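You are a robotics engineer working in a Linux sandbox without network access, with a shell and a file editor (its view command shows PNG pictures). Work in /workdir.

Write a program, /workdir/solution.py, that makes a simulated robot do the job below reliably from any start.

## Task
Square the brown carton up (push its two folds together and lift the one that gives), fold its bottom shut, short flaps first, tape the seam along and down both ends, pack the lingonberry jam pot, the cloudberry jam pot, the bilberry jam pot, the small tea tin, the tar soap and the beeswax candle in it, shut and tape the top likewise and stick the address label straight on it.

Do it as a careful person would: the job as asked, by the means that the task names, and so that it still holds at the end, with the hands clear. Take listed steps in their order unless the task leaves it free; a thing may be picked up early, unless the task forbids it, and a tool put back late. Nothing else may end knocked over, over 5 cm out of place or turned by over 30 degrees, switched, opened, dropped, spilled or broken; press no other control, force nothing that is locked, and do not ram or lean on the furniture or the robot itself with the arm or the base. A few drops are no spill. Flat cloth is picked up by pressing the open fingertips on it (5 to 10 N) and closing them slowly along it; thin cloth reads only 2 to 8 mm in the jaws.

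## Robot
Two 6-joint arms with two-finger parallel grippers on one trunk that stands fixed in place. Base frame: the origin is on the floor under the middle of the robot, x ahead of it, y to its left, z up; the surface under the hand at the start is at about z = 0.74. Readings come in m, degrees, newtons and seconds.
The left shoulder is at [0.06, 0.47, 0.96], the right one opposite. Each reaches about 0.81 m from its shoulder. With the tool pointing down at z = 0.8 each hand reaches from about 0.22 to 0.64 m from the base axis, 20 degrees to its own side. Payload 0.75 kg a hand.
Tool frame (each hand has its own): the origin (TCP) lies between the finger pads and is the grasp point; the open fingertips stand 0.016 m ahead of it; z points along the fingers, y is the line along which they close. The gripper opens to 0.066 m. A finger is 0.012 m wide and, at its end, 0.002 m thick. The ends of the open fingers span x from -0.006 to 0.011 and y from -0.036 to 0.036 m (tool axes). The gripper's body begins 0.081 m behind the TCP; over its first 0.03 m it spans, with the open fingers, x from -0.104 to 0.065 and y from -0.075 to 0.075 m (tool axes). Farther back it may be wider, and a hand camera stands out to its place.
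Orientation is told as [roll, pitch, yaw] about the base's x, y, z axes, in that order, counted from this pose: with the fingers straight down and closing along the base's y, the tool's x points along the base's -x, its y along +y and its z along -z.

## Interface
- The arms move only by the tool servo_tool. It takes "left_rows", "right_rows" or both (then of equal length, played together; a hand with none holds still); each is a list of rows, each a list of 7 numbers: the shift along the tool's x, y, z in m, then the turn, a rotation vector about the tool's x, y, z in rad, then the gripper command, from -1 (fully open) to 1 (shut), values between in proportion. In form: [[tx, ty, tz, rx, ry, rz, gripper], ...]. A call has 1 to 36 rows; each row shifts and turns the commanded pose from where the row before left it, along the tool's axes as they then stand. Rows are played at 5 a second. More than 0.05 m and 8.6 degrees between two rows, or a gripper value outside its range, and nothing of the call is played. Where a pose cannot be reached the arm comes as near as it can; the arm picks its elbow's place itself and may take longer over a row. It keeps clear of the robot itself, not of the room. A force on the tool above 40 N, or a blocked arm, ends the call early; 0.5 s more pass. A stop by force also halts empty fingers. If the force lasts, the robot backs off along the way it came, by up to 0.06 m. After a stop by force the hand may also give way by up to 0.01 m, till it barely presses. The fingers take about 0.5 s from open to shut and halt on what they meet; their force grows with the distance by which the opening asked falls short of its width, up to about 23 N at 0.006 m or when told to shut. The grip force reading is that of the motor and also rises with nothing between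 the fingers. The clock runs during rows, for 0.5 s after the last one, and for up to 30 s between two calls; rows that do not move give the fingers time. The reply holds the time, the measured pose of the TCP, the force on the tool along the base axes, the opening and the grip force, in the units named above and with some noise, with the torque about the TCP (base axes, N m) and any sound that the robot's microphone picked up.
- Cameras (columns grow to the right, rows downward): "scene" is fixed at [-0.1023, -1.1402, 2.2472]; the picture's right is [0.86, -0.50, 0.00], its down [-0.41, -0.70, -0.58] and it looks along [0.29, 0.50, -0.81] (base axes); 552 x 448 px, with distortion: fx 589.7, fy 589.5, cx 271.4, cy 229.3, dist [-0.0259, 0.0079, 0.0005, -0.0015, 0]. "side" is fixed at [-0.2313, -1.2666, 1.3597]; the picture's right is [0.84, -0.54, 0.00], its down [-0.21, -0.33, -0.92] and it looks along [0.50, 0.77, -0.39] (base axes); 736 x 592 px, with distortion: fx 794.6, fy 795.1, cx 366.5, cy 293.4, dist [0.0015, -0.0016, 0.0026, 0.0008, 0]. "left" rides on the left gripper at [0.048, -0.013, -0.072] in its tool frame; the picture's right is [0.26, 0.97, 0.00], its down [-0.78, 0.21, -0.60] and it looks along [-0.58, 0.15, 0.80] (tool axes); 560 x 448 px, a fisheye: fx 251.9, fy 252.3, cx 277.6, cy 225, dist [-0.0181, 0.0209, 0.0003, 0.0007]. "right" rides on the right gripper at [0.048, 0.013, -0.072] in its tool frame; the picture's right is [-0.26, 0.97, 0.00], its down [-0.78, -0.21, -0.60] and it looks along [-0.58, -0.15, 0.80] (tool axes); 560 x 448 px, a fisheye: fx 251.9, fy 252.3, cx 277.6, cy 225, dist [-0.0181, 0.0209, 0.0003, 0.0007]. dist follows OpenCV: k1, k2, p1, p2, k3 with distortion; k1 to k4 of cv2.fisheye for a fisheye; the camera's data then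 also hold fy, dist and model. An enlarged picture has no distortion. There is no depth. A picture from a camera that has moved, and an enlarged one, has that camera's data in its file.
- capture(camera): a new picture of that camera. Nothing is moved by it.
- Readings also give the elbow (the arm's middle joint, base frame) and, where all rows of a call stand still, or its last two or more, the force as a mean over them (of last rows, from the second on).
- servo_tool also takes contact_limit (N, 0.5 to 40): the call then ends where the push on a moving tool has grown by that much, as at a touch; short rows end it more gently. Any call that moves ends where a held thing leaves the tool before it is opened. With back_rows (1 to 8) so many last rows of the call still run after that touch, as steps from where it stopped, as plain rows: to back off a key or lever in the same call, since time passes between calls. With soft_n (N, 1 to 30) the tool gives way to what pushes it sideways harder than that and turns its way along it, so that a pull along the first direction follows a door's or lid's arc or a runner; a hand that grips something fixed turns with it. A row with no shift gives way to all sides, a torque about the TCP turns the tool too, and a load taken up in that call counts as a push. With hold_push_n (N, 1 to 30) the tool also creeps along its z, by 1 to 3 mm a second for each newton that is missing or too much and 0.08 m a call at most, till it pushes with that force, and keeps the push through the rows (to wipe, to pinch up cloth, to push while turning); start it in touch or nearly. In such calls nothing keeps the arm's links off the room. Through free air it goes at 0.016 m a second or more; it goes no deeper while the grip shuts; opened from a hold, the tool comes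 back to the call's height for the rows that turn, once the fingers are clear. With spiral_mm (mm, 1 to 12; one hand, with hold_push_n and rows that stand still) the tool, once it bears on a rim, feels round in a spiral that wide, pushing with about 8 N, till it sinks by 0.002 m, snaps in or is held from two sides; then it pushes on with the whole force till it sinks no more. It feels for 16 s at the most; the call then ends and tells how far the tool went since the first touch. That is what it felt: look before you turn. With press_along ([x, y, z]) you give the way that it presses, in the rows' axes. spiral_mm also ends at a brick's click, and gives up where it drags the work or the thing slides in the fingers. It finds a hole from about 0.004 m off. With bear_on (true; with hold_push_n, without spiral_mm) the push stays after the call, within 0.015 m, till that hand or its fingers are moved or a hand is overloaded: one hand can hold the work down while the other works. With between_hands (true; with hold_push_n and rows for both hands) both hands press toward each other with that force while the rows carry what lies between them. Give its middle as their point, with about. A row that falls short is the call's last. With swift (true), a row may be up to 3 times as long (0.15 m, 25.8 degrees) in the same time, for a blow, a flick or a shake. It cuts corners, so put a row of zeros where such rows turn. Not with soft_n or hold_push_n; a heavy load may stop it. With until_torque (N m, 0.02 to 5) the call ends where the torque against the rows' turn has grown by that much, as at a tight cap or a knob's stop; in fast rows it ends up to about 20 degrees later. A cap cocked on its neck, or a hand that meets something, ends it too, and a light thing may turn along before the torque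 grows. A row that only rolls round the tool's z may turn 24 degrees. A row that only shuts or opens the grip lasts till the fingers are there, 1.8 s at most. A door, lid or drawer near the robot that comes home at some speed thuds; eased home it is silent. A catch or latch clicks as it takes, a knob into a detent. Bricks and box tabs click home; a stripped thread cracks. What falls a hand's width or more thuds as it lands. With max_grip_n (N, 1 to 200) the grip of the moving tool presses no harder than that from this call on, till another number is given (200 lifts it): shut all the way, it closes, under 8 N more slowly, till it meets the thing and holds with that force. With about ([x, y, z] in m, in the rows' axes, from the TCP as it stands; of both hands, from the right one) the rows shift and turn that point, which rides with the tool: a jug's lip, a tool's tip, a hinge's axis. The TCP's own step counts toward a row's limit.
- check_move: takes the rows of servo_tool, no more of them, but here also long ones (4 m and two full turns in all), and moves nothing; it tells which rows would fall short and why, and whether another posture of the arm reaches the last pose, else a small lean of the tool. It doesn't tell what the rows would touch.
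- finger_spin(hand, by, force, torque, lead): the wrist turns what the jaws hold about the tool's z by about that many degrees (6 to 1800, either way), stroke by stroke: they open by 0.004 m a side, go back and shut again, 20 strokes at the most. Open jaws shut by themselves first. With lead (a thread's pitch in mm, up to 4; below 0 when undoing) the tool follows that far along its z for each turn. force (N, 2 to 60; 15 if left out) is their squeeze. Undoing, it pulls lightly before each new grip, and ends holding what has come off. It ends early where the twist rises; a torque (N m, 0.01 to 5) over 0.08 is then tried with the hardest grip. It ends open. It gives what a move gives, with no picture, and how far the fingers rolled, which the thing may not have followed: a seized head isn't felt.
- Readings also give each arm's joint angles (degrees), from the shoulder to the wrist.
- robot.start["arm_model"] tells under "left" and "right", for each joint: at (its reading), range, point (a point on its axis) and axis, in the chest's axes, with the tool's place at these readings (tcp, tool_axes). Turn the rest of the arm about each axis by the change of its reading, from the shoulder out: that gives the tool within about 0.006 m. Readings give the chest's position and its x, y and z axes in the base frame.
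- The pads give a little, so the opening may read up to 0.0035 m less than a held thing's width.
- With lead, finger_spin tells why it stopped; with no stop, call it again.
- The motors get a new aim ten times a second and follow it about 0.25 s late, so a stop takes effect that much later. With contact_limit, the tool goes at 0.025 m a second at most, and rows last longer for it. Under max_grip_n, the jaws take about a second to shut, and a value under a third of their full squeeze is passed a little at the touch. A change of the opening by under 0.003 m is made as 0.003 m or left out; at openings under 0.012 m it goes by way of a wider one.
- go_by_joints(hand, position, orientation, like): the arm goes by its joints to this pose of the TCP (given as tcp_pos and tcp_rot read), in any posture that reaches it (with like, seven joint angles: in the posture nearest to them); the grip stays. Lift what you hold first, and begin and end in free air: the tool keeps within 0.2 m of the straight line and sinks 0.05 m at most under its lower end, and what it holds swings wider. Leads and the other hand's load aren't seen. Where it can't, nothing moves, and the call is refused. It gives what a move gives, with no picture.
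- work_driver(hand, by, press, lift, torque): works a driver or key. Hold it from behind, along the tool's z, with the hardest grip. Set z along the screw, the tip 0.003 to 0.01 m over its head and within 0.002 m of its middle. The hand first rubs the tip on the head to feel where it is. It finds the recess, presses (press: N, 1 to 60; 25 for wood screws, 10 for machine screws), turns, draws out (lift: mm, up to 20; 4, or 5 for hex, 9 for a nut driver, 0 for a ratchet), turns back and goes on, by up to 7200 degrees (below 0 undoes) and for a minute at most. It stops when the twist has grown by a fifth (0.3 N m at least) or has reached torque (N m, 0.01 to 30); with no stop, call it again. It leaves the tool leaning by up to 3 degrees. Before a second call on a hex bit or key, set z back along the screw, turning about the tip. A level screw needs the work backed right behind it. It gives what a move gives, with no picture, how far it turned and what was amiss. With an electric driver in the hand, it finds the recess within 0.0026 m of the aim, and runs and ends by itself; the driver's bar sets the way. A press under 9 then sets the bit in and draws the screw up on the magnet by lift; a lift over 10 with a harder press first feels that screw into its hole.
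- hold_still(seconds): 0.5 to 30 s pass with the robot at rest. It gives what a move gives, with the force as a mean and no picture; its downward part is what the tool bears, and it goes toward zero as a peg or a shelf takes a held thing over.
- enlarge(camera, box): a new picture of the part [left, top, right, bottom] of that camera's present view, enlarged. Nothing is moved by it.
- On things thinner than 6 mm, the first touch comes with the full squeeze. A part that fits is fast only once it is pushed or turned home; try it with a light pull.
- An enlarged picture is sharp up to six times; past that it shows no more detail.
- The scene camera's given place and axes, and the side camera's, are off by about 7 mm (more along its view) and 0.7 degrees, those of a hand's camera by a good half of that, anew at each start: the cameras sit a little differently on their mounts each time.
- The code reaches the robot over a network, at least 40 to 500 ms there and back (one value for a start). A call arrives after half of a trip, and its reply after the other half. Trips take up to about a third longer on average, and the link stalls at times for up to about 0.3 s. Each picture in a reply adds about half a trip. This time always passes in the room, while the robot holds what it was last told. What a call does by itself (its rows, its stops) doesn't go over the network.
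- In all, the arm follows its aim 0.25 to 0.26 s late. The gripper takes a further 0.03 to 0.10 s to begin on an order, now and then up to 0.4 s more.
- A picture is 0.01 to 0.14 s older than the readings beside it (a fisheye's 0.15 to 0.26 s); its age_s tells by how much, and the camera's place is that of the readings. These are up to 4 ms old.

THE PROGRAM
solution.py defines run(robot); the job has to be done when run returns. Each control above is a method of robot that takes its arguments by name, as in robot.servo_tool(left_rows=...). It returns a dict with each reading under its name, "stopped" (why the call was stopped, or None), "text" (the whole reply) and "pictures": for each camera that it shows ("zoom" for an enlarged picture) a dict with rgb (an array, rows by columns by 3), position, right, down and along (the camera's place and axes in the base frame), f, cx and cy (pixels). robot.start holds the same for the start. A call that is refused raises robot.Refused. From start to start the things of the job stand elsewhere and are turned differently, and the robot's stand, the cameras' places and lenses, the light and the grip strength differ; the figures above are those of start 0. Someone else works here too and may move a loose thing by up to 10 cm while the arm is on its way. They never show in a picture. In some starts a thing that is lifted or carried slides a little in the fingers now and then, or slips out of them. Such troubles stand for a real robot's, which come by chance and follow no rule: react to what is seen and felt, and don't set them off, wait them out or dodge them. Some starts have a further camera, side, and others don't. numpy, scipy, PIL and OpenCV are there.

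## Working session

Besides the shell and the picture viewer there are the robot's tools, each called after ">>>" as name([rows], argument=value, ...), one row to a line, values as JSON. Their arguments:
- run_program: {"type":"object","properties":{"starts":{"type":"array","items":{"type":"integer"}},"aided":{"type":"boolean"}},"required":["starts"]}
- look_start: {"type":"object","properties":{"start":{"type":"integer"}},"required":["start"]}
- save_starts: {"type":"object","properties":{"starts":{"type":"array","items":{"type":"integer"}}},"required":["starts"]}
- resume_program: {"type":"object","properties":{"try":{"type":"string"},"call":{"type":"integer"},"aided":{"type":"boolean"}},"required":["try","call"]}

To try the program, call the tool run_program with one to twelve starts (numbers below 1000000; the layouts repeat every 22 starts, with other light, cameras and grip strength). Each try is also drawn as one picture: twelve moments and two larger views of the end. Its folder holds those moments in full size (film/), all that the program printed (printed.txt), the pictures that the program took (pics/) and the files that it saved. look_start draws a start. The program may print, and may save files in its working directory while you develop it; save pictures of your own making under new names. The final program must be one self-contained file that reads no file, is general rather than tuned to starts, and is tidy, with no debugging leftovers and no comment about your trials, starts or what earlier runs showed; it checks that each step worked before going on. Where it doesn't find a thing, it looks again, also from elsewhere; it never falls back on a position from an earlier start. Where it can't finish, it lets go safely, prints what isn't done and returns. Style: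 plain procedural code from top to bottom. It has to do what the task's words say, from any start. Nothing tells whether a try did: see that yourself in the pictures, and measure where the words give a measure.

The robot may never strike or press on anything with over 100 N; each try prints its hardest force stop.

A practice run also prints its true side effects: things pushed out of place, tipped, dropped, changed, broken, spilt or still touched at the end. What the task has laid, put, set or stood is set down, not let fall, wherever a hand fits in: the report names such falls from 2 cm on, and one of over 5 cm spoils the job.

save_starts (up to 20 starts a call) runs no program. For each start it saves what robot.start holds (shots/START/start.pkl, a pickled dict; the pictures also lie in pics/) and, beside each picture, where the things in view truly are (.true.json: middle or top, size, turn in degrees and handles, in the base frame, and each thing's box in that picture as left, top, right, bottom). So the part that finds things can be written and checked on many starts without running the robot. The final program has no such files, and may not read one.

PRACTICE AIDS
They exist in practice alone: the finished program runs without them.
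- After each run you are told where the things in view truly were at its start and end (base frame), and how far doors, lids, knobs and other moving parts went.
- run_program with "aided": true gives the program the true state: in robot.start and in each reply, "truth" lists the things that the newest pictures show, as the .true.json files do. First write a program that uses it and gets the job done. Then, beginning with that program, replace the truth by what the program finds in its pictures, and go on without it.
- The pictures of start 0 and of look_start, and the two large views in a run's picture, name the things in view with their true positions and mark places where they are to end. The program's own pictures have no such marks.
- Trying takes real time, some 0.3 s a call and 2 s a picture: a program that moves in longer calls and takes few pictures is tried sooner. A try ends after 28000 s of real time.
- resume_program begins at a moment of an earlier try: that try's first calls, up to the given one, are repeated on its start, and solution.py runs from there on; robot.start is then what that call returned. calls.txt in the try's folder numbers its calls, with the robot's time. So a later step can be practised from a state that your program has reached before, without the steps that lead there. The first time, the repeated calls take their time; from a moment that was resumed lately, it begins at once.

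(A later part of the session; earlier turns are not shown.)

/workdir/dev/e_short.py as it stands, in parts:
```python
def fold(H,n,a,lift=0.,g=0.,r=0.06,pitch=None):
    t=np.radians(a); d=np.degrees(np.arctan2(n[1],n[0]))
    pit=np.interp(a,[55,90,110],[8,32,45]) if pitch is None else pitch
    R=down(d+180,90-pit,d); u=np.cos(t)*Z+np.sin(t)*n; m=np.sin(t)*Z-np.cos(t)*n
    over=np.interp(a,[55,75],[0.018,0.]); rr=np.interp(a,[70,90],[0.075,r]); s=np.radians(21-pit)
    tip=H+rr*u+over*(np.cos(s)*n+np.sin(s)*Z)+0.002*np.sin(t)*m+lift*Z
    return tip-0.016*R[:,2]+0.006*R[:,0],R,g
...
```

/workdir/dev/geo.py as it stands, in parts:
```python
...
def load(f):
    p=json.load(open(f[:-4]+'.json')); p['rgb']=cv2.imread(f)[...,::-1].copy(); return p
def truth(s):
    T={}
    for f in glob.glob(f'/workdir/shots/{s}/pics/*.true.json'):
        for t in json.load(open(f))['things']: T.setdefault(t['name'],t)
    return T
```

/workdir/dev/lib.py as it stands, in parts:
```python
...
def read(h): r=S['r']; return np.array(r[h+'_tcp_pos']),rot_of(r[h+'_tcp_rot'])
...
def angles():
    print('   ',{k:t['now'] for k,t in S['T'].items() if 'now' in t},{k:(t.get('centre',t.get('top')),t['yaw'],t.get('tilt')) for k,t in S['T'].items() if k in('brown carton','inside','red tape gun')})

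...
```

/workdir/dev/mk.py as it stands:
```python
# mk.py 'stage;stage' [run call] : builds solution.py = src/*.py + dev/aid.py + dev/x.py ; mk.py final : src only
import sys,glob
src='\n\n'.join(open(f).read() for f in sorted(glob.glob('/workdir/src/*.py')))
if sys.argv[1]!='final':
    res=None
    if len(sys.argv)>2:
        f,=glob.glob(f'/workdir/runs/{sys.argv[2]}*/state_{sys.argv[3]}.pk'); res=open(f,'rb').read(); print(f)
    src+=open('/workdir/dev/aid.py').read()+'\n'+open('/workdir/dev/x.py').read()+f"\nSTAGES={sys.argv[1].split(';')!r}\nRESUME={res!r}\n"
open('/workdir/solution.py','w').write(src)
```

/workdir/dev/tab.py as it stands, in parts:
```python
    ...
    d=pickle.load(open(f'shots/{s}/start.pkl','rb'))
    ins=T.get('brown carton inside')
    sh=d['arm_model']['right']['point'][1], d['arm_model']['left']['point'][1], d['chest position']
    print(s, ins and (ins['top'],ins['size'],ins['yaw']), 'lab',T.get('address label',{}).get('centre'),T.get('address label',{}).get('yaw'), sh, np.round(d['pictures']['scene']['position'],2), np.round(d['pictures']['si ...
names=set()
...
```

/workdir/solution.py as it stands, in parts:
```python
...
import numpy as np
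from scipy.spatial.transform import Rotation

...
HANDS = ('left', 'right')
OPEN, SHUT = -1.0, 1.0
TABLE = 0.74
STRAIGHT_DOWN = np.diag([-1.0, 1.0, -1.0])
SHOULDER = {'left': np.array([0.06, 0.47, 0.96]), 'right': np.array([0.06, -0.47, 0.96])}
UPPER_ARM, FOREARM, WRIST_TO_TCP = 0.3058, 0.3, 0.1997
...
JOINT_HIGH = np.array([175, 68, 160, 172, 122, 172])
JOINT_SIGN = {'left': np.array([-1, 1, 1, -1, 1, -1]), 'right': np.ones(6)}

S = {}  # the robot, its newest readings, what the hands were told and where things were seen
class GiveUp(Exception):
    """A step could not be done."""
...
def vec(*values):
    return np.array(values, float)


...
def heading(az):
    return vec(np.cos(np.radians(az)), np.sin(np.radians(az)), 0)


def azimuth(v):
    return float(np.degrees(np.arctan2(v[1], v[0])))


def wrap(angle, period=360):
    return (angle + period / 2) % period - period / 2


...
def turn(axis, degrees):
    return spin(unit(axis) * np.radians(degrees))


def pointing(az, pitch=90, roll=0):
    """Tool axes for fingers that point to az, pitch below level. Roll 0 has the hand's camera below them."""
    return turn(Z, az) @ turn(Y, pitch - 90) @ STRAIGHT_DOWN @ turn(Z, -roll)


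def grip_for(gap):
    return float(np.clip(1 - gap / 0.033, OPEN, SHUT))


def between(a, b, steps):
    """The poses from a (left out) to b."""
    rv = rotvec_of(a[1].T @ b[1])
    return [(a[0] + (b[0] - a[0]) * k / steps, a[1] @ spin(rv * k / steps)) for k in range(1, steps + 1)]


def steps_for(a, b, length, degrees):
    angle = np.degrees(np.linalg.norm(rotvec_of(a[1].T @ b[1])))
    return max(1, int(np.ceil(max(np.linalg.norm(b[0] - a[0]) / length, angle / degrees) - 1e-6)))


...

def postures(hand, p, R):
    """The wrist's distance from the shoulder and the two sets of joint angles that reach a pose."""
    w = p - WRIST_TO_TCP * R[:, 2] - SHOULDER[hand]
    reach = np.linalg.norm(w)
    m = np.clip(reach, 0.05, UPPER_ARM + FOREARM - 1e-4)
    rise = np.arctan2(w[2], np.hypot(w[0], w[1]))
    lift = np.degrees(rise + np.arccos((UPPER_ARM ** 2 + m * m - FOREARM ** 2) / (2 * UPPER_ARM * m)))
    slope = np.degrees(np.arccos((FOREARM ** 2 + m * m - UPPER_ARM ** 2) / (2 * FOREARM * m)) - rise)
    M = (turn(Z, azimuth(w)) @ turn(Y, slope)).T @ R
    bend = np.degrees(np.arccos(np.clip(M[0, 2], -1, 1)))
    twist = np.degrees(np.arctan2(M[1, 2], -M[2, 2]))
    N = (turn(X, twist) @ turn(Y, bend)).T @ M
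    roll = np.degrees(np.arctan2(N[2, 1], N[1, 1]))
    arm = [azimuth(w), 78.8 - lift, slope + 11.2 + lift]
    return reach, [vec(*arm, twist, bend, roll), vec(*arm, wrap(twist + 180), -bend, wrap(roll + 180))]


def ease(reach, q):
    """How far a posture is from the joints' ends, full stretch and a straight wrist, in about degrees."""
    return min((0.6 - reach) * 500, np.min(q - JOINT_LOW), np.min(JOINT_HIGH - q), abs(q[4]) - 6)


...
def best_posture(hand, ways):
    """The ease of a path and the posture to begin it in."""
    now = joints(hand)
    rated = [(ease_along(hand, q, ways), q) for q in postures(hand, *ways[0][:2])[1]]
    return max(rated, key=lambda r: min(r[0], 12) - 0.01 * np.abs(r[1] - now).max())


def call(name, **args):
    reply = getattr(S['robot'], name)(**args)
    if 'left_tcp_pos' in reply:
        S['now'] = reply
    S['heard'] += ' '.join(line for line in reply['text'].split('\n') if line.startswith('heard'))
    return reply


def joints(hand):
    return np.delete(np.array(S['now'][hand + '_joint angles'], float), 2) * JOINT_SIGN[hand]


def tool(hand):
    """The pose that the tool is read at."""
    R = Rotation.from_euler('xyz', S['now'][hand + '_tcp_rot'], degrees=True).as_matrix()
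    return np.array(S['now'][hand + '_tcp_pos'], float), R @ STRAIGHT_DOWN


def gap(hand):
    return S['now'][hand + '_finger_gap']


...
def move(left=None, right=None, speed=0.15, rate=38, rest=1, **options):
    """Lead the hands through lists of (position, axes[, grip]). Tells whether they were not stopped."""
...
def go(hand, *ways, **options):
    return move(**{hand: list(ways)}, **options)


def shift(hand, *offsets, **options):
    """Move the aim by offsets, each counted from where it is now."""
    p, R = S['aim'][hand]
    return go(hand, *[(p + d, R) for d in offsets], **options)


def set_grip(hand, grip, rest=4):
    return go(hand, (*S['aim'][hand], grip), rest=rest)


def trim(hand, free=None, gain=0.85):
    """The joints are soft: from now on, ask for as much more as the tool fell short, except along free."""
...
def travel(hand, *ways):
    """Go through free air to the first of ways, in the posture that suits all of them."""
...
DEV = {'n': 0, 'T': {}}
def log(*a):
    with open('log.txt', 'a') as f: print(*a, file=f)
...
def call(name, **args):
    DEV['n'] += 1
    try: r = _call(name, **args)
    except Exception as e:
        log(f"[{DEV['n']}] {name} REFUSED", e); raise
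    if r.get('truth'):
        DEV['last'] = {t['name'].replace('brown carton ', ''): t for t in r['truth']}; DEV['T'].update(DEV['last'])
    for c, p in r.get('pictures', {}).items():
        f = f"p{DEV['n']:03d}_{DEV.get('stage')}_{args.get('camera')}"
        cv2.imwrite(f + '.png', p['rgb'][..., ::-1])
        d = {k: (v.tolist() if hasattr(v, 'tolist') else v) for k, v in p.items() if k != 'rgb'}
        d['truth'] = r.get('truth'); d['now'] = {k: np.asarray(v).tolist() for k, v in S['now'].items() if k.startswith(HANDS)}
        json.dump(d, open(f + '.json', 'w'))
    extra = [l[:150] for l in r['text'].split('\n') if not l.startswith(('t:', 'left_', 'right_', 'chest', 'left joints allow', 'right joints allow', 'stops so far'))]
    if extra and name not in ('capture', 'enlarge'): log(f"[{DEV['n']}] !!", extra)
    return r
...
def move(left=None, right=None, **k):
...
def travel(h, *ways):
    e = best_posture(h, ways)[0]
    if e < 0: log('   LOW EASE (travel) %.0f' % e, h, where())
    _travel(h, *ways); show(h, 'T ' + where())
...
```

View /workdir/v/a.png

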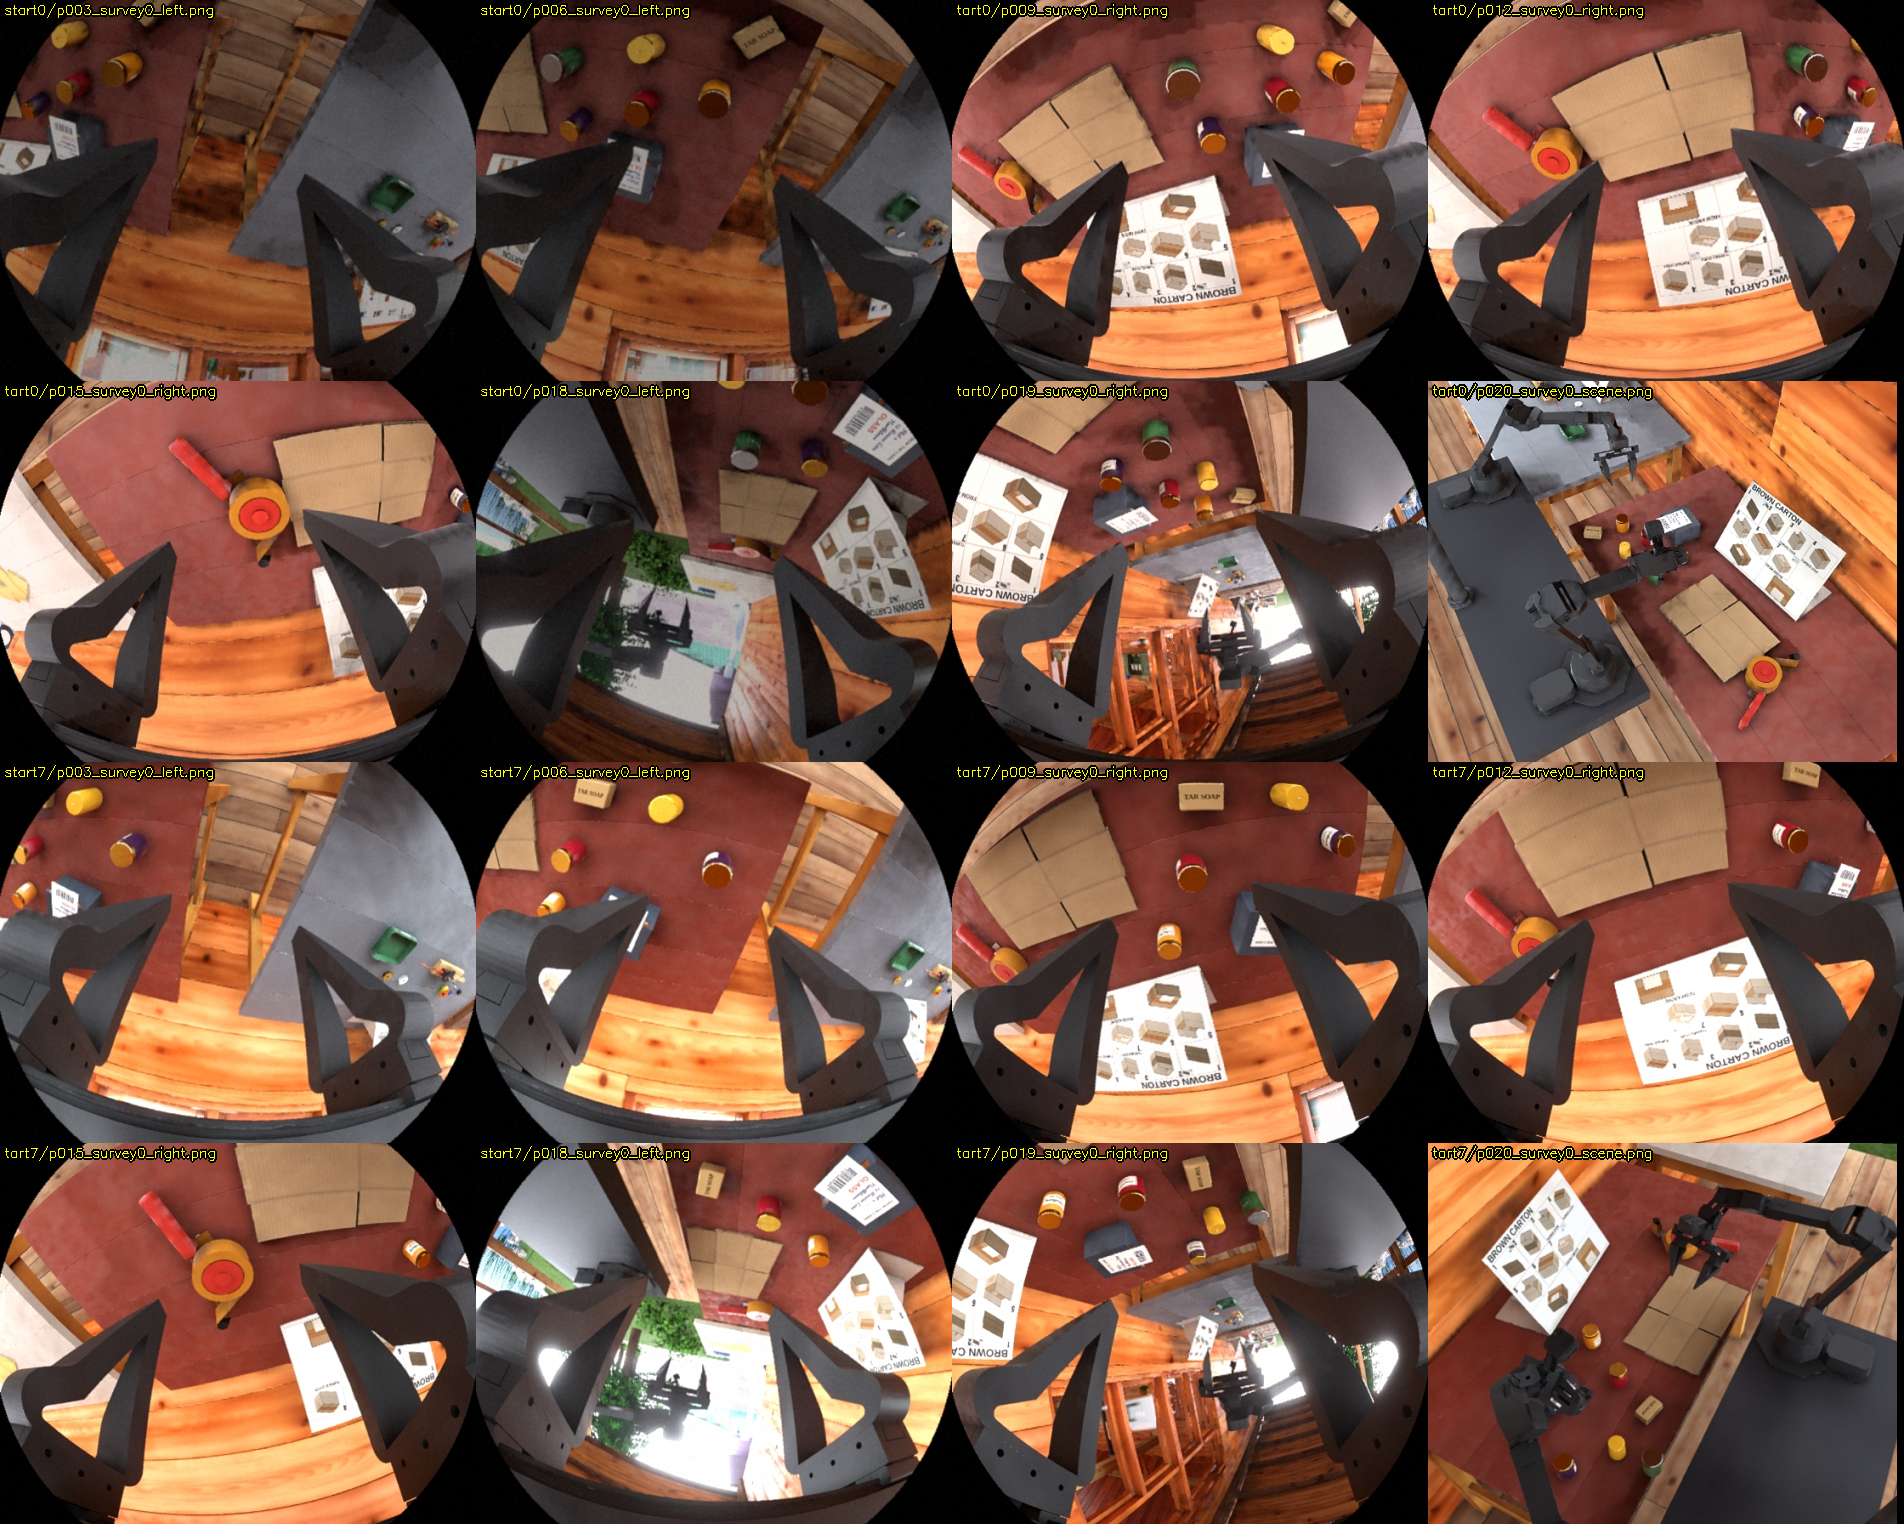

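```bash
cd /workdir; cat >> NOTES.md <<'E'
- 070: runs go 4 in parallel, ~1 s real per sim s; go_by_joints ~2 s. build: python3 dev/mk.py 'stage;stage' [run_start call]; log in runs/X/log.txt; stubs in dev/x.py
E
cat > src/d_carton.py <<'E'
# ---------------------------------------------------------------- squaring the carton up

LONG, SHORT, FLAP = 0.107, 0.0765, 0.075  # half length, half width, a flap's depth
HIGH, LOW = 0.172, 0.099  # the upper creases over the table: standing on open flaps, standing on its bottom


def axes_of(az):
    return heading(az), heading(az + 90)


def tip_at(point, R, grip=OPEN):
    return point - 0.016 * R[:, 2], R, grip


def tip(hand):
    p, R = tool(hand)
    return p + 0.016 * R[:, 2]


def raised(pose, by):
    return (pose[0] + by * Z, *pose[1:])


def lift_off(hand, by=0.1):
    shift(hand, by * Z)


def drag_flat_carton(goal, goal_az):
    """Press the open fingertips on the flat carton's middle and slide it toward a place."""
    O, az = S['carton']
    start, end = O + 0.075 * heading(az), goal + 0.075 * heading(goal_az)
    swing = float(np.clip(wrap(goal_az - az), -50, 50))
    paths = [[tip_at(start + 0.08 * Z, pointing(a)), tip_at(start + 0.012 * Z, pointing(a)),
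              tip_at(end + 0.012 * Z, pointing(a + swing))] for a in az + vec(90, 0, -90, 180)]
    above, first, last = max(paths, key=lambda path: min(best_posture('right', path)[0], 20))
    travel('right', above, first, last)
    go('right', raised(first, 0.018))
    trim('right')
    go('right', raised(first, -0.004), speed=0.05)
    shift('right', 0 * Z, hold_push_n=6, rest=5)
    go('right', raised(last, -0.004), hold_push_n=6, speed=0.07, rate=20, rest=3)
    lift_off('right')


def fold_pose(O, az, angle, squeeze):
    """The right fingers' sides on the free fold, with the side walls at an angle to the table."""
    ex, a = heading(az), np.radians(angle)
    R = pointing(az + 180, 90 + np.interp(angle, [12, 50, 70, 90, 125, 150], [-13, 4, 15, 38, 38, 25]))
    return O + 0.106 * ex + 0.005 * Z + (0.15 - squeeze) * (np.cos(a) * ex + np.sin(a) * Z) + 0.009 * R[:, 0], R, OPEN


def set_stop(O, az, pitch):
    """Stand the left fingertips on the table beside the left fold."""
    stop = tip_at(O - 0.122 * heading(az), pointing(az, pitch))
    travel('left', raised(stop, 0.1), stop)
    go('left', raised(stop, 0.03))
    trim('left')
    go('left', raised(stop, 0.001), speed=0.05)


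def pop_open():
    """Push the two folds together and lift the right one till the carton gives."""
    O, az = S['carton']
    ex, R = heading(az), pointing(az + 180, 77)
    start = tip_at(O + 0.277 * ex, R)
    set_stop(O, az, 55)
    stop, rest_bias = tip('left') * vec(1, 1, 0), S['bias']['left']
    travel('right', raised(start, 0.1), start, fold_pose(O, az, 90, 0), fold_pose(O, az, 135, 0))
    go('right', raised(start, 0.025))
    trim('right')
    go('right', raised(start, -0.006), speed=0.05)
    stop[2] = tip('right')[2]

    def toward(length, rise):
        return tip_at(stop + length * (np.cos(np.radians(rise)) * ex + np.sin(np.radians(rise)) * Z), R)

    go('right', raised(toward(0.399, 0), 0.006), raised(toward(0.35, 0), 0.005), speed=0.05)
    flat = np.linalg.norm(tip('right') - tip('left'))
    go('right', toward(0.345, 5), toward(0.34, 11), speed=0.05)
    for length in (0.33, 0.32, 0.31, 0.3, 0.29):
        trim('left', free=Z)
        if not move(left=[S['aim']['left']], right=[toward(length, 12)], speed=0.04, rest=2):
            break
        if np.linalg.norm(tip('right') - tip('left')) < flat - 0.007:
            break
    O = tip('left') * vec(1, 1, 0) + TABLE * Z + 0.109 * ex
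    S['bias']['left'], S['carton'] = rest_bias, (O, az)
    move(left=[tip_at(O - 0.107 * ex + 0.003 * Z, pointing(az, 44))],
         right=[fold_pose(O, az, a, 0.005) for a in (38, 45, 52)], speed=0.06)


def fold_over():
    """Fold the walls well past square, so that they spring back to it."""
    O, az = S['carton']
    go('right', *[fold_pose(O, az, a, 0.003) for a in range(55, 86, 5)],
       fold_pose(O, az, 90, 0.01), fold_pose(O, az, 94, 0.016), speed=0.06)
    shift('left', 0.06 * Z - 0.13 * heading(az), 0.16 * Z - 0.15 * heading(az))
    go('right', *[fold_pose(O, az, a, 0.014) for a in range(95, 121, 5)],
       *[fold_pose(O, az, a, 0.01) for a in (125, 130, 135, 138)], speed=0.06, rest=25)
    go('right', *[fold_pose(O, az, a, 0.002) for a in range(135, 80, -10)], speed=0.07, rest=0)
    shift('right', 0.02 * (Z + heading(az)), 0.08 * (Z + heading(az)))


def stand_up(c, box_az):
    """Pinch the upper wall of the lying tube through its bottom end and stand the tube bottom up."""
    O, az = S['carton']
    ex, ey = axes_of(az)
    a = np.radians(S['wall angle'])
    pinch = (O + 0.153 * (np.cos(a) * ex + np.sin(a) * Z) + 0.002 * Z - 0.052 * ey, pointing(az + 90, 0, 90))
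    before = (pinch[0] - 0.105 * ey + 0.012 * Z, pointing(az + 90, 8, 90), OPEN)
    put = (c - SHORT * heading(box_az + 90) + (HIGH + 0.003) * Z, pointing(box_az))
    carry = [raised(pinch, 0.11), (put[0] + vec(0.05, -0.05, 0.1), pointing(az + 90, 90, 90)), raised(put, 0.04)]
    travel('right', raised(before, 0.08), before, pinch, *carry, put)
    go('right', before)
    trim('right')
    go('right', (pinch[0] - 0.06 * ey, pinch[1]), pinch, speed=0.08)
    set_grip('right', SHUT)
    held = go('right', *carry, speed=0.1, rate=30)
    if held:
        trim('right', free=Z)
        go('right', raised(put, -0.004), speed=0.04)
    set_grip('right', -0.2)
    lift_off('right', 0.14)
    S['box'] = (c, box_az)


# ---------------------------------------------------------------- shutting the flaps

LOWER_TIP, UPPER_TIP, UNDER_TIP = vec(0.002, 0.036, 0.016), vec(0.002, -0.035, 0.016), vec(-0.004, 0, 0.016)


def sloping(direction, degrees):
    return np.cos(np.radians(degrees)) * direction + np.sin(np.radians(degrees)) * Z


def on_flap(crease, inward, angle, r):
    """The point r from the crease on the outside of a flap that is folded in by angle."""
    return crease + r * sloping(inward, 90 - angle) + 0.002 * np.sin(np.radians(angle)) * sloping(inward, 180 - angle)


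def far_flap_pose(crease, inward, angle, lift):
    """The lower finger draws the far short flap toward the robot."""
    R = pointing(azimuth(-inward), np.interp(angle, [60, 105], [36, 64]), 90)
    point = on_flap(crease, inward, angle, np.interp(angle, [25, 55], [FLAP, 0.058]))
    return point - np.interp(angle, [15, 50], [0.018, 0]) * sloping(inward, 13) + lift * Z - R @ LOWER_TIP, R, OPEN


def near_flap_pose(crease, inward, angle, lift):
    """The lower finger's back lies on the near short flap's edge."""
    pitch = np.interp(angle, [45, 60, 75], [12, 30, 44])
    R = turn(inward, np.interp(angle, [30, 70], [0, 16])) @ pointing(azimuth(inward), pitch, 90)
    over = np.interp(angle, [0, 40], [0.035, 0.048]) * sloping(inward, 21 - pitch)
    return on_flap(crease, inward, angle, FLAP) + over + lift * Z - R @ LOWER_TIP, R, OPEN


def short_flaps_pose(crease, inward, angle, lift):
    """The upper fingertip presses the far short flap while the lower finger keeps the near one down."""
    R = turn(-inward, 16) @ pointing(azimuth(-inward), np.interp(angle - lift * 1000, [35, 60, 90], [45, 50, 60]), 90)
    return on_flap(crease, inward, angle, 0.048) + lift * Z - R @ UPPER_TIP, R, OPEN


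def long_flap_pose(crease, inward, angle, lift, over, yaw=0):
    """The shut fingers lie on a long flap's edge and reach over it."""
    d, pitch = turn(Z, yaw) @ inward, np.interp(angle, [55, 90], [10, 26])
    R = pointing(azimuth(d), pitch, 180)
    over = over / (d @ inward) * sloping(d, 20 - pitch)
    return on_flap(crease, inward, angle, FLAP) + over + lift * Z - R @ UNDER_TIP, R, SHUT


def lid_pose(height, along, over, lift):
    """The left fingertips press the shut flaps, over beyond the seam."""
    c, az = S['box']
    R = pointing(az - 80, np.interp(lift, [0, 0.04], [25, 21]), 180)
    return c + along * heading(az) + over * heading(az - 80) + (height + lift) * Z - R @ UNDER_TIP, R, SHUT


def fold_far_flap(height):
    c, az = S['box']
    e, f = axes_of(az)
    crease = c + LONG * e + 0.012 * f + (height - 0.004) * Z
    steps = [(0, 0.06), (0, 0.015)] + [(a, -0.007) for a in range(0, 101, 10)] + [(80, 0), (60, 0.005), (55, 0.06)]
    path = [far_flap_pose(crease, -e, *step) for step in steps]
    travel('right', *path)
    go('right', path[1])
    go('right', *path[2:-3], speed=0.04)
    go('right', *path[-3:], speed=0.07)


def fold_near_and_left_flaps(height):
    """The right hand holds both short flaps down till the left long flap lies over them."""
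    c, az = S['box']
    e, f = axes_of(az)
    near, far = (c + s * LONG * e + 0.012 * f + (height - 0.004) * Z for s in (-1, 1))

    def left(angle, lift, over=0.017):
        crease = c + SHORT * f + np.interp(angle, [40, 85], [0.075, -0.06]) * e + height * Z
        return long_flap_pose(crease, -f, angle, lift, over, np.interp(angle, [45, 90], [2, 10]))

    long_path = [left(0, 0.06), left(0, 0.015)] + [left(a, -0.007) for a in (0, 10, 20, 30, 35, 45, 55, 65, 75, 85, 90)]
    travel('left', (long_path[0][0] + 0.08 * f, *long_path[0][1:]), *long_path)
    path = [near_flap_pose(near, e, *step) for step in [(0, 0.06), (0, 0.015)] + [(a, -0.007) for a in range(0, 71, 10)]]
    path += [short_flaps_pose(far, -e, *step) for step in ((55, 0.02), (55, 0), (70, -0.003), (80, -0.005), (90, -0.005))]
    travel('right', *path)
    go('right', path[1])
    go('right', *path[2:], speed=0.04)
    peek(height)
    go('left', *long_path[:2])
    go('left', *long_path[2:7], speed=0.03)
    shift('right', 0.04 * Z - 0.008 * f, speed=0.05, rest=0)
    shift('right', 0.09 * Z - 0.025 * f, 0.12 * Z - 0.145 * f, rest=0)
    peek(height)
    go('left', *long_path[7:], lid_pose(height, -0.06, -0.025, -0.012), speed=0.05)


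def fold_right_flap(height):
    """Fold the last flap and hand both long flaps over to the left fingertips."""
    c, az = S['box']
    e, f = axes_of(az)
    crease = c - SHORT * f + 0.06 * e + height * Z
    steps = [(0, 0.06), (0, 0.015)] + [(a, -0.007) for a in range(0, 91, 10)]
    path = [long_flap_pose(crease, f, *step, 0.025) for step in steps]
    travel('right', (path[0][0] - 0.04 * f, *path[0][1:]), *path)
    go('right', *path[:2])
    go('right', *path[2:], speed=0.04)
    peek(height)
    go('left', lid_pose(height, -0.06, -0.025, 0.035), lid_pose(height, -0.065, 0.02, 0.035), lid_pose(height, -0.065, 0.02, 0.015))
    go('left', lid_pose(height, -0.065, 0.02, -0.015), speed=0.04)
    shift('right', 0.06 * Z, 0.12 * Z - 0.1 * f)


def shut_flaps(height):
    find_box(height, 'open')
    fold_far_flap(height)
    find_box(height, 'far')
    fold_near_and_left_flaps(height)
    find_box(height, 'left')
    fold_right_flap(height)
    find_box(height, 'held')
E
cat > src/e_tape.py <<'E'
# ---------------------------------------------------------------- taping

GUN_GRIP, GUN_ROLLER = vec(-0.054, -0.0175, -0.008), vec(0.1485, -0.0505, 0.006)  # in the gun's axes, from its middle
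GUN_HEIGHT = 0.029
GUN_IN_HAND = pointing(0, 49, 180)  # the gun swivels in the fingers till its handle rests on the gripper


def gun_grasp(pitch, twist=0):
    middle, az = S['gun']
    return middle + GUN_HEIGHT * Z + turn(Z, az) @ GUN_GRIP, pointing(az + twist, pitch, 180)


def easiest_gun_path(pitch, extra=()):
    """The way down to the gun's handle, turned as little as the wrist allows."""
    paths = [[raised(gun_grasp(pitch, t), h) for h in (0.16, 0.08, 0)] for t in (0, -2, 2, -4, 4, -6, 6, -8, 8)]
    return max(paths, key=lambda path: min(best_posture('right', path)[0], 1))


def take_gun():
    path = easiest_gun_path(85)
    travel('right', (*path[0], OPEN), *path[1:])
    find_gun()
    path = easiest_gun_path(85)
    go('right', raised(path[2], 0.05))
    trim('right')
    go('right', path[2], speed=0.08)
    set_grip('right', SHUT, rest=5)
    go('right', raised(path[2], 0.1), speed=0.05, rest=0)
    go('right', raised(path[2], 0.24), speed=0.1)


def swing_gun(pose):
    """Carry the gun to a pose by turning the wrist's joints evenly, which keeps the gun hanging."""
    start, q0 = S['aim']['right'], joints('right')
    q1 = min(postures('right', *pose[:2])[1], key=lambda q: abs(q[4] - q0[4]))
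    w0, w1 = (p - WRIST_TO_TCP * R[:, 2] for p, R, *_ in (start, pose))
    ways = []
    for s in np.linspace(0.1, 1, 10):
        w, q = w0 + s * (w1 - w0), q0 + s * (q1 - q0)
        arm = postures('right', w - WRIST_TO_TCP * Z, STRAIGHT_DOWN)[1][0]
        R = turn(Z, arm[0]) @ turn(Y, arm[1] + arm[2] - 90) @ turn(X, q[3]) @ turn(Y, q[4]) @ turn(X, q[5]) @ np.c_[-Z, Y, X]
        ways.append((w + WRIST_TO_TCP * R[:, 2], R))
    return go('right', *ways[:-1], pose, speed=0.15, rate=32)


def put_gun_back():
    path = easiest_gun_path(75)
    swing_gun(raised(path[2], 0.22))
    go('right', path[1], speed=0.08)
    trim('right', free=Z)
    go('right', raised(path[2], 0.01), speed=0.05)
    set_grip('right', OPEN)
    lift_off('right', 0.15)


def roller_pose(height, along, up, lean, across=0.0):
    """The hand's pose that has the roller's middle at a place over the seam, with the gun leaning back by lean."""
    c, az = S['box']
    e, f = axes_of(az)
    x, y = sloping(e, lean - 90), sloping(e, lean)
    G = np.c_[x, y, np.cross(x, y)]
    roller = c + along * e + (across + S['roller offset']) * f + (height + 0.002 + up) * Z
    return roller + G @ (GUN_GRIP - GUN_ROLLER), G @ GUN_IN_HAND


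def roller_place(height):
    """Where the readings put the roller: along the seam and over the top."""
    p, R = tool('right')
    d = p + R @ GUN_IN_HAND.T @ (GUN_ROLLER - GUN_GRIP) - S['box'][0]
    return d @ heading(S['box'][1]), d[2] - height - 0.002


def settle_gun(pose, times=2, speed=0.05):
    for _ in range(times):
        if go('right', pose, speed=speed, rate=20):
            trim('right')


def ripped():
    """How often tape was heard to come off the roll since the last asking."""
    count, S['heard'] = S['heard'].count('rip'), ''
    return count


def press_on_wall(height, side, up, lean):
    """Push the roller against an end wall, a little farther each time, till the tape takes."""
    e = heading(S['box'][1])
    ripped()
    for depth in np.arange(0, 0.046, 0.005):
        if not go('right', roller_pose(height, side * (LONG + 0.014 - depth), up, lean), speed=0.03):
            return False
        if ripped():
            return True
        trim('right', free=e, gain=0.6)
    return False


def roll_along(height, to, push):
    """Roll over the top with a steady push."""
    p, R = S['aim']['right']
    way = (to - roller_place(height)[0]) * heading(S['box'][1])
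    go('right', (p + way, R), hold_push_n=push, press_along=(R.T @ -Z).tolist(), speed=0.04)
    return ripped()


def tape_seam(height):
    S['roller offset'] = 0.0
    go('left', lid_pose(height, -0.065, 0.02, -0.025))
    take_gun()
    swing_gun(roller_pose(height, 0.06, 0.07, 10, across=-0.2))
    go('right', roller_pose(height, 0.06, 0.07, 10))
    settle_gun(roller_pose(height, 0.03, 0.035, 10))
    centre_roller(height)
    settle_gun(roller_pose(height, 0.14, 0.035, 20))
    centre_roller(height)
    settle_gun(roller_pose(height, 0.14, -0.012, 20))
    log('far wall', press_on_wall(height, 1, -0.012, 20))
    peek(height)
    go('right', roller_pose(height, LONG + 0.002, 0.004, 15), roller_pose(height, LONG - 0.005, 0.012, 10), speed=0.03, rate=15)
    log('top', roll_along(height, 0.01, 4))
    peek(height)
    go('left', lid_pose(height, -0.065, 0.02, 0.04), lid_pose(height, -0.04, -0.052, 0.04), lid_pose(height, -0.04, -0.052, 0.012))
    go('left', lid_pose(height, -0.04, -0.052, -0.025), speed=0.04)
    log('top', roll_along(height, -LONG, 3))
    peek(height)
    go('right', roller_pose(height, -LONG, 0.05, 10), speed=0.05)
    settle_gun(roller_pose(height, -0.14, 0.03, 62))
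    centre_roller(height)
    settle_gun(roller_pose(height, -0.14, -0.018, 62))
    log('near wall', press_on_wall(height, -1, -0.018, 62))
    peek(height)
    go('right', roller_pose(height, -0.12, -0.035, 62), roller_pose(height, -0.122, -0.04, 35), speed=0.04, rate=20)
    log('cut', S['heard'])
    go('right', roller_pose(height, -0.15, -0.03, 25), roller_pose(height, -0.15, 0.06, 15), speed=0.06, rate=20)
    shift('left', 0.07 * Z, 0.12 * Z + 0.1 * heading(S['box'][1] + 90))
    go('right', roller_pose(height, -0.05, 0.07, 10, across=-0.2))
    put_gun_back()
    peek(height)
E
cat > src/f_flip.py <<'E'
# ---------------------------------------------------------------- turning the box over

def turn_over(aside):
    """Squeeze the long walls between the fingertips of both hands and roll them by half a turn."""
    c, az = S['box']
    f = heading(az + 90)

    def pose(hand, out, shifted, angle):
        side = 1 if hand == 'left' else -1
        R = turn(f, angle) @ pointing(az - 90 * side, 6 * np.cos(np.radians(angle)), 180)
        point = c + 0.117 * Z + shifted + side * (SHORT + 0.002 + out) * f
        return point - R @ vec(0.002, 0, 0.016), R, SHUT if hand == 'left' else OPEN

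    def both(steps, trimmed=True, **options):
        done = move(*[[pose(h, outs[i], *rest) for outs, *rest in steps] for i, h in enumerate(HANDS)], **options)
        for hand in HANDS if done and trimmed else ():
            trim(hand, free=f if min(steps[-1][0]) < 0 else None, gain=0.8)
        return done

    squeeze, level, up = (-0.002, -0.022), 0 * Z, 0.1 * Z - aside * f
    down = up - 0.147 * Z
    for hand in HANDS:
        travel(hand, pose(hand, 0.05, 0.1 * Z, 0), pose(hand, 0, level, 0), *[pose(hand, 0, up, a) for a in (0, 90, 180, 205)])
    both([((0.02, 0.03), 0.03 * Z, 0), ((0.015, 0.02), level, 0)])
    both([((0.015, -0.008), level, 0)], trimmed=False, speed=0.03)
    both([(squeeze, level, 0)], speed=0.03)
    done = both([(squeeze, 0.1 * Z, 0)], speed=0.06) and both([(squeeze, up, 0)], speed=0.06)
    for angles in ((15, 30, 45), (60, 75, 90), (105, 120, 135), (150, 165, 180), (195, 205, 190, 180)):
        done = done and both([(squeeze, up, a) for a in angles], rate=30)
        peek(0.15)
    done = done and both([(squeeze, down + 0.03 * Z, 180)], speed=0.06)
    done = done and both([(squeeze, down, 180)], trimmed=False, speed=0.04)
    for hand in HANDS:
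        S['bias'][hand] = S['bias'][hand] * 0.5
    for out in (0.025 * f, 0.035 * f + 0.03 * Z, 0.02 * f + 0.14 * Z):
        move(*[[(S['aim'][h][0] + side * (out @ f) * f + out[2] * Z, S['aim'][h][1])] for h, side in zip(HANDS, (1, -1))],
             speed=0.08, rest=0)
    S['box'] = (c - aside * f, az)


def set_box(c, az, height):
    """Pinch the open box's right wall from above and slide the box to a place."""
    def pinch(centre, box_az):
        return centre - SHORT * heading(box_az + 90) + (height + 0.003) * Z, pointing(box_az), OPEN

    first, last = pinch(*S['box']), pinch(c, az)
    travel('right', raised(first, 0.13), first, last)
    go('right', raised(first, 0.1))
    trim('right')
    go('right', first, speed=0.08)
    set_grip('right', SHUT)
    go('right', last[:2], speed=0.06, rate=20)
    trim('right', free=Z)
    go('right', last[:2])
    set_grip('right', -0.2)
    lift_off('right', 0.13)
    S['box'] = (c, az)
E
cat > src/c_goods.py <<'E'
# ---------------------------------------------------------------- handling the goods

GOODS = {  # height and width in the fingers
    'lingonberry jam pot': (0.063, 0.048), 'cloudberry jam pot': (0.063, 0.048), 'bilberry jam pot': (0.063, 0.048),
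    'small tea tin': (0.068, 0.05), 'tar soap': (0.026, 0.044), 'beeswax candle': (0.058, 0.042)}
SOAP = 'tar soap'


def hand_outline():
    """Points on the open hand, in the tool's axes."""
    points = []
    for z, x0, x1, y in ((0.016, -0.005, 0.009, 0.036), (-0.005, -0.011, 0.015, 0.045), (-0.026, -0.018, 0.022, 0.054),
                         (-0.047, -0.025, 0.028, 0.062)):
        points += [(x, s * y, z) for x in (x0, x1) for s in (-1, 1)]
    points += [(x, y, z) for x in (-0.035, 0.027) for y in np.linspace(-0.075, 0.075, 5) for z in (-0.068, -0.1)]
    for x, z in ((0.065, -0.066), (0.065, -0.088), (-0.064, -0.113), (-0.102, -0.096), (-0.112, -0.13)):
        points += [(x, y, z) for y in (-0.023, 0.023)]
    points += [(x, y, z) for x, y in ((0.032, 0), (-0.032, 0), (0, 0.032), (0, -0.032)) for z in (-0.13, -0.17, -0.21)]
    return np.array(points)


HAND_OUTLINE = hand_outline()


def block(centre, az, length, width, rounding, height):
    """An upright block: half its length and width, grown by rounding."""
    return vec(centre[0], centre[1], az, length, width, rounding, TABLE + height)


def good_block(name):
    centre, az = S['goods'][name]
    height, width = GOODS[name]
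    return block(centre, az, 0.033, 0.022, 0, height) if name == SOAP else block(centre, 0, 0, 0, width / 2, height)


def obstacles(but=None):
    gun, gun_az = S['gun']
    label, label_az = S['label']
    blocks = [good_block(name) for name in S['goods'] if name != but]
    blocks += [block(gun + 0.033 * heading(gun_az), 0, 0, 0, 0.056, 0.058), block(gun, gun_az, 0.155, 0.04, 0, 0.05),
               block(label + 0.026 * heading(label_az), label_az, 0.06, 0.06, 0, 0.076),
               block(label, label_az, 0.057, 0.038, 0, 0.076), block(vec(-0.13, 0), 0, 0.3, 0.7, 0, 0.093)]
    blocks += [block(S['sheet'][0] + (0.2 + 0.5 * h) * heading(S['sheet'][1]), S['sheet'][1], 0.2, 0.22, 0, h + 0.04)
               for h in np.arange(0, 0.3, 0.04)]
    if 'box' in S:
        return blocks + [block(*S['box'], LONG + 0.005, SHORT + 0.005, 0, LOW + FLAP)]
    O, az = S['carton']
    return blocks + [block(O + 0.075 * heading(az), az, 0.182, 0.123, 0, 0.014)]


def clearance(points, blocks):
    """How far each point is from the nearest block."""
    B = np.array(blocks)
    d = points[:, None, :2] - B[:, :2]
    cos, sin = np.cos(np.radians(B[:, 2])), np.sin(np.radians(B[:, 2]))
    u, v = np.abs(d[..., 0] * cos + d[..., 1] * sin) - B[:, 3], np.abs(d[..., 1] * cos - d[..., 0] * sin) - B[:, 4]
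    flat = np.hypot(np.maximum(u, 0), np.maximum(v, 0)) + np.minimum(np.maximum(u, v), 0) - B[:, 5]
    return np.maximum(flat, points[:, None, 2] - B[:, 6]).min(axis=1)


def room_for(pose, blocks):
    return clearance(HAND_OUTLINE @ pose[1].T + pose[0], blocks).min()


def grasps(hand, name, centre, az, tilt, depth):
    """The ways to hold a good that stands at a place, best first."""
    blocks, found = obstacles(but=name), []
    for a in (az, az + 180) if name == SOAP and az is not None else range(-180, 180, 15):
        pose = (centre + (GOODS[name][0] - depth) * Z, pointing(a, 90 - tilt))
        easy = min(max(ease(reach, q) for q in qs) for reach, qs in (postures(hand, *raised(pose, h)) for h in (0, 0.1)))
        room = room_for(pose, blocks) if easy > 2 else 0
        if room > 0.007:
            found.append((min(room, 0.035) + 0.0005 * min(easy, 25), pose))
    return sorted(found, key=lambda g: -g[0])


def carry_path(name, first, last):
    """The lowest clear way from one grasp to another."""
    blocks = obstacles(but=name)
    for height in (0.03, 0.06, 0.1, 0.2):
        path = [raised(first, height), *between(raised(first, height), raised(last, height), 12)]
        feet = np.array([p * vec(1, 1, 0) + (TABLE + height + 0.015) * Z for p, R in path[2:-2]])
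        if clearance(feet, blocks).min() > 0.03 and min(room_for(pose, blocks) for pose in path[2:-2]) > 0.02:
            break
    return [first, path[0], path[6], path[-1], last]


def plan_shift(name, spots, usable=lambda centre, az: True):
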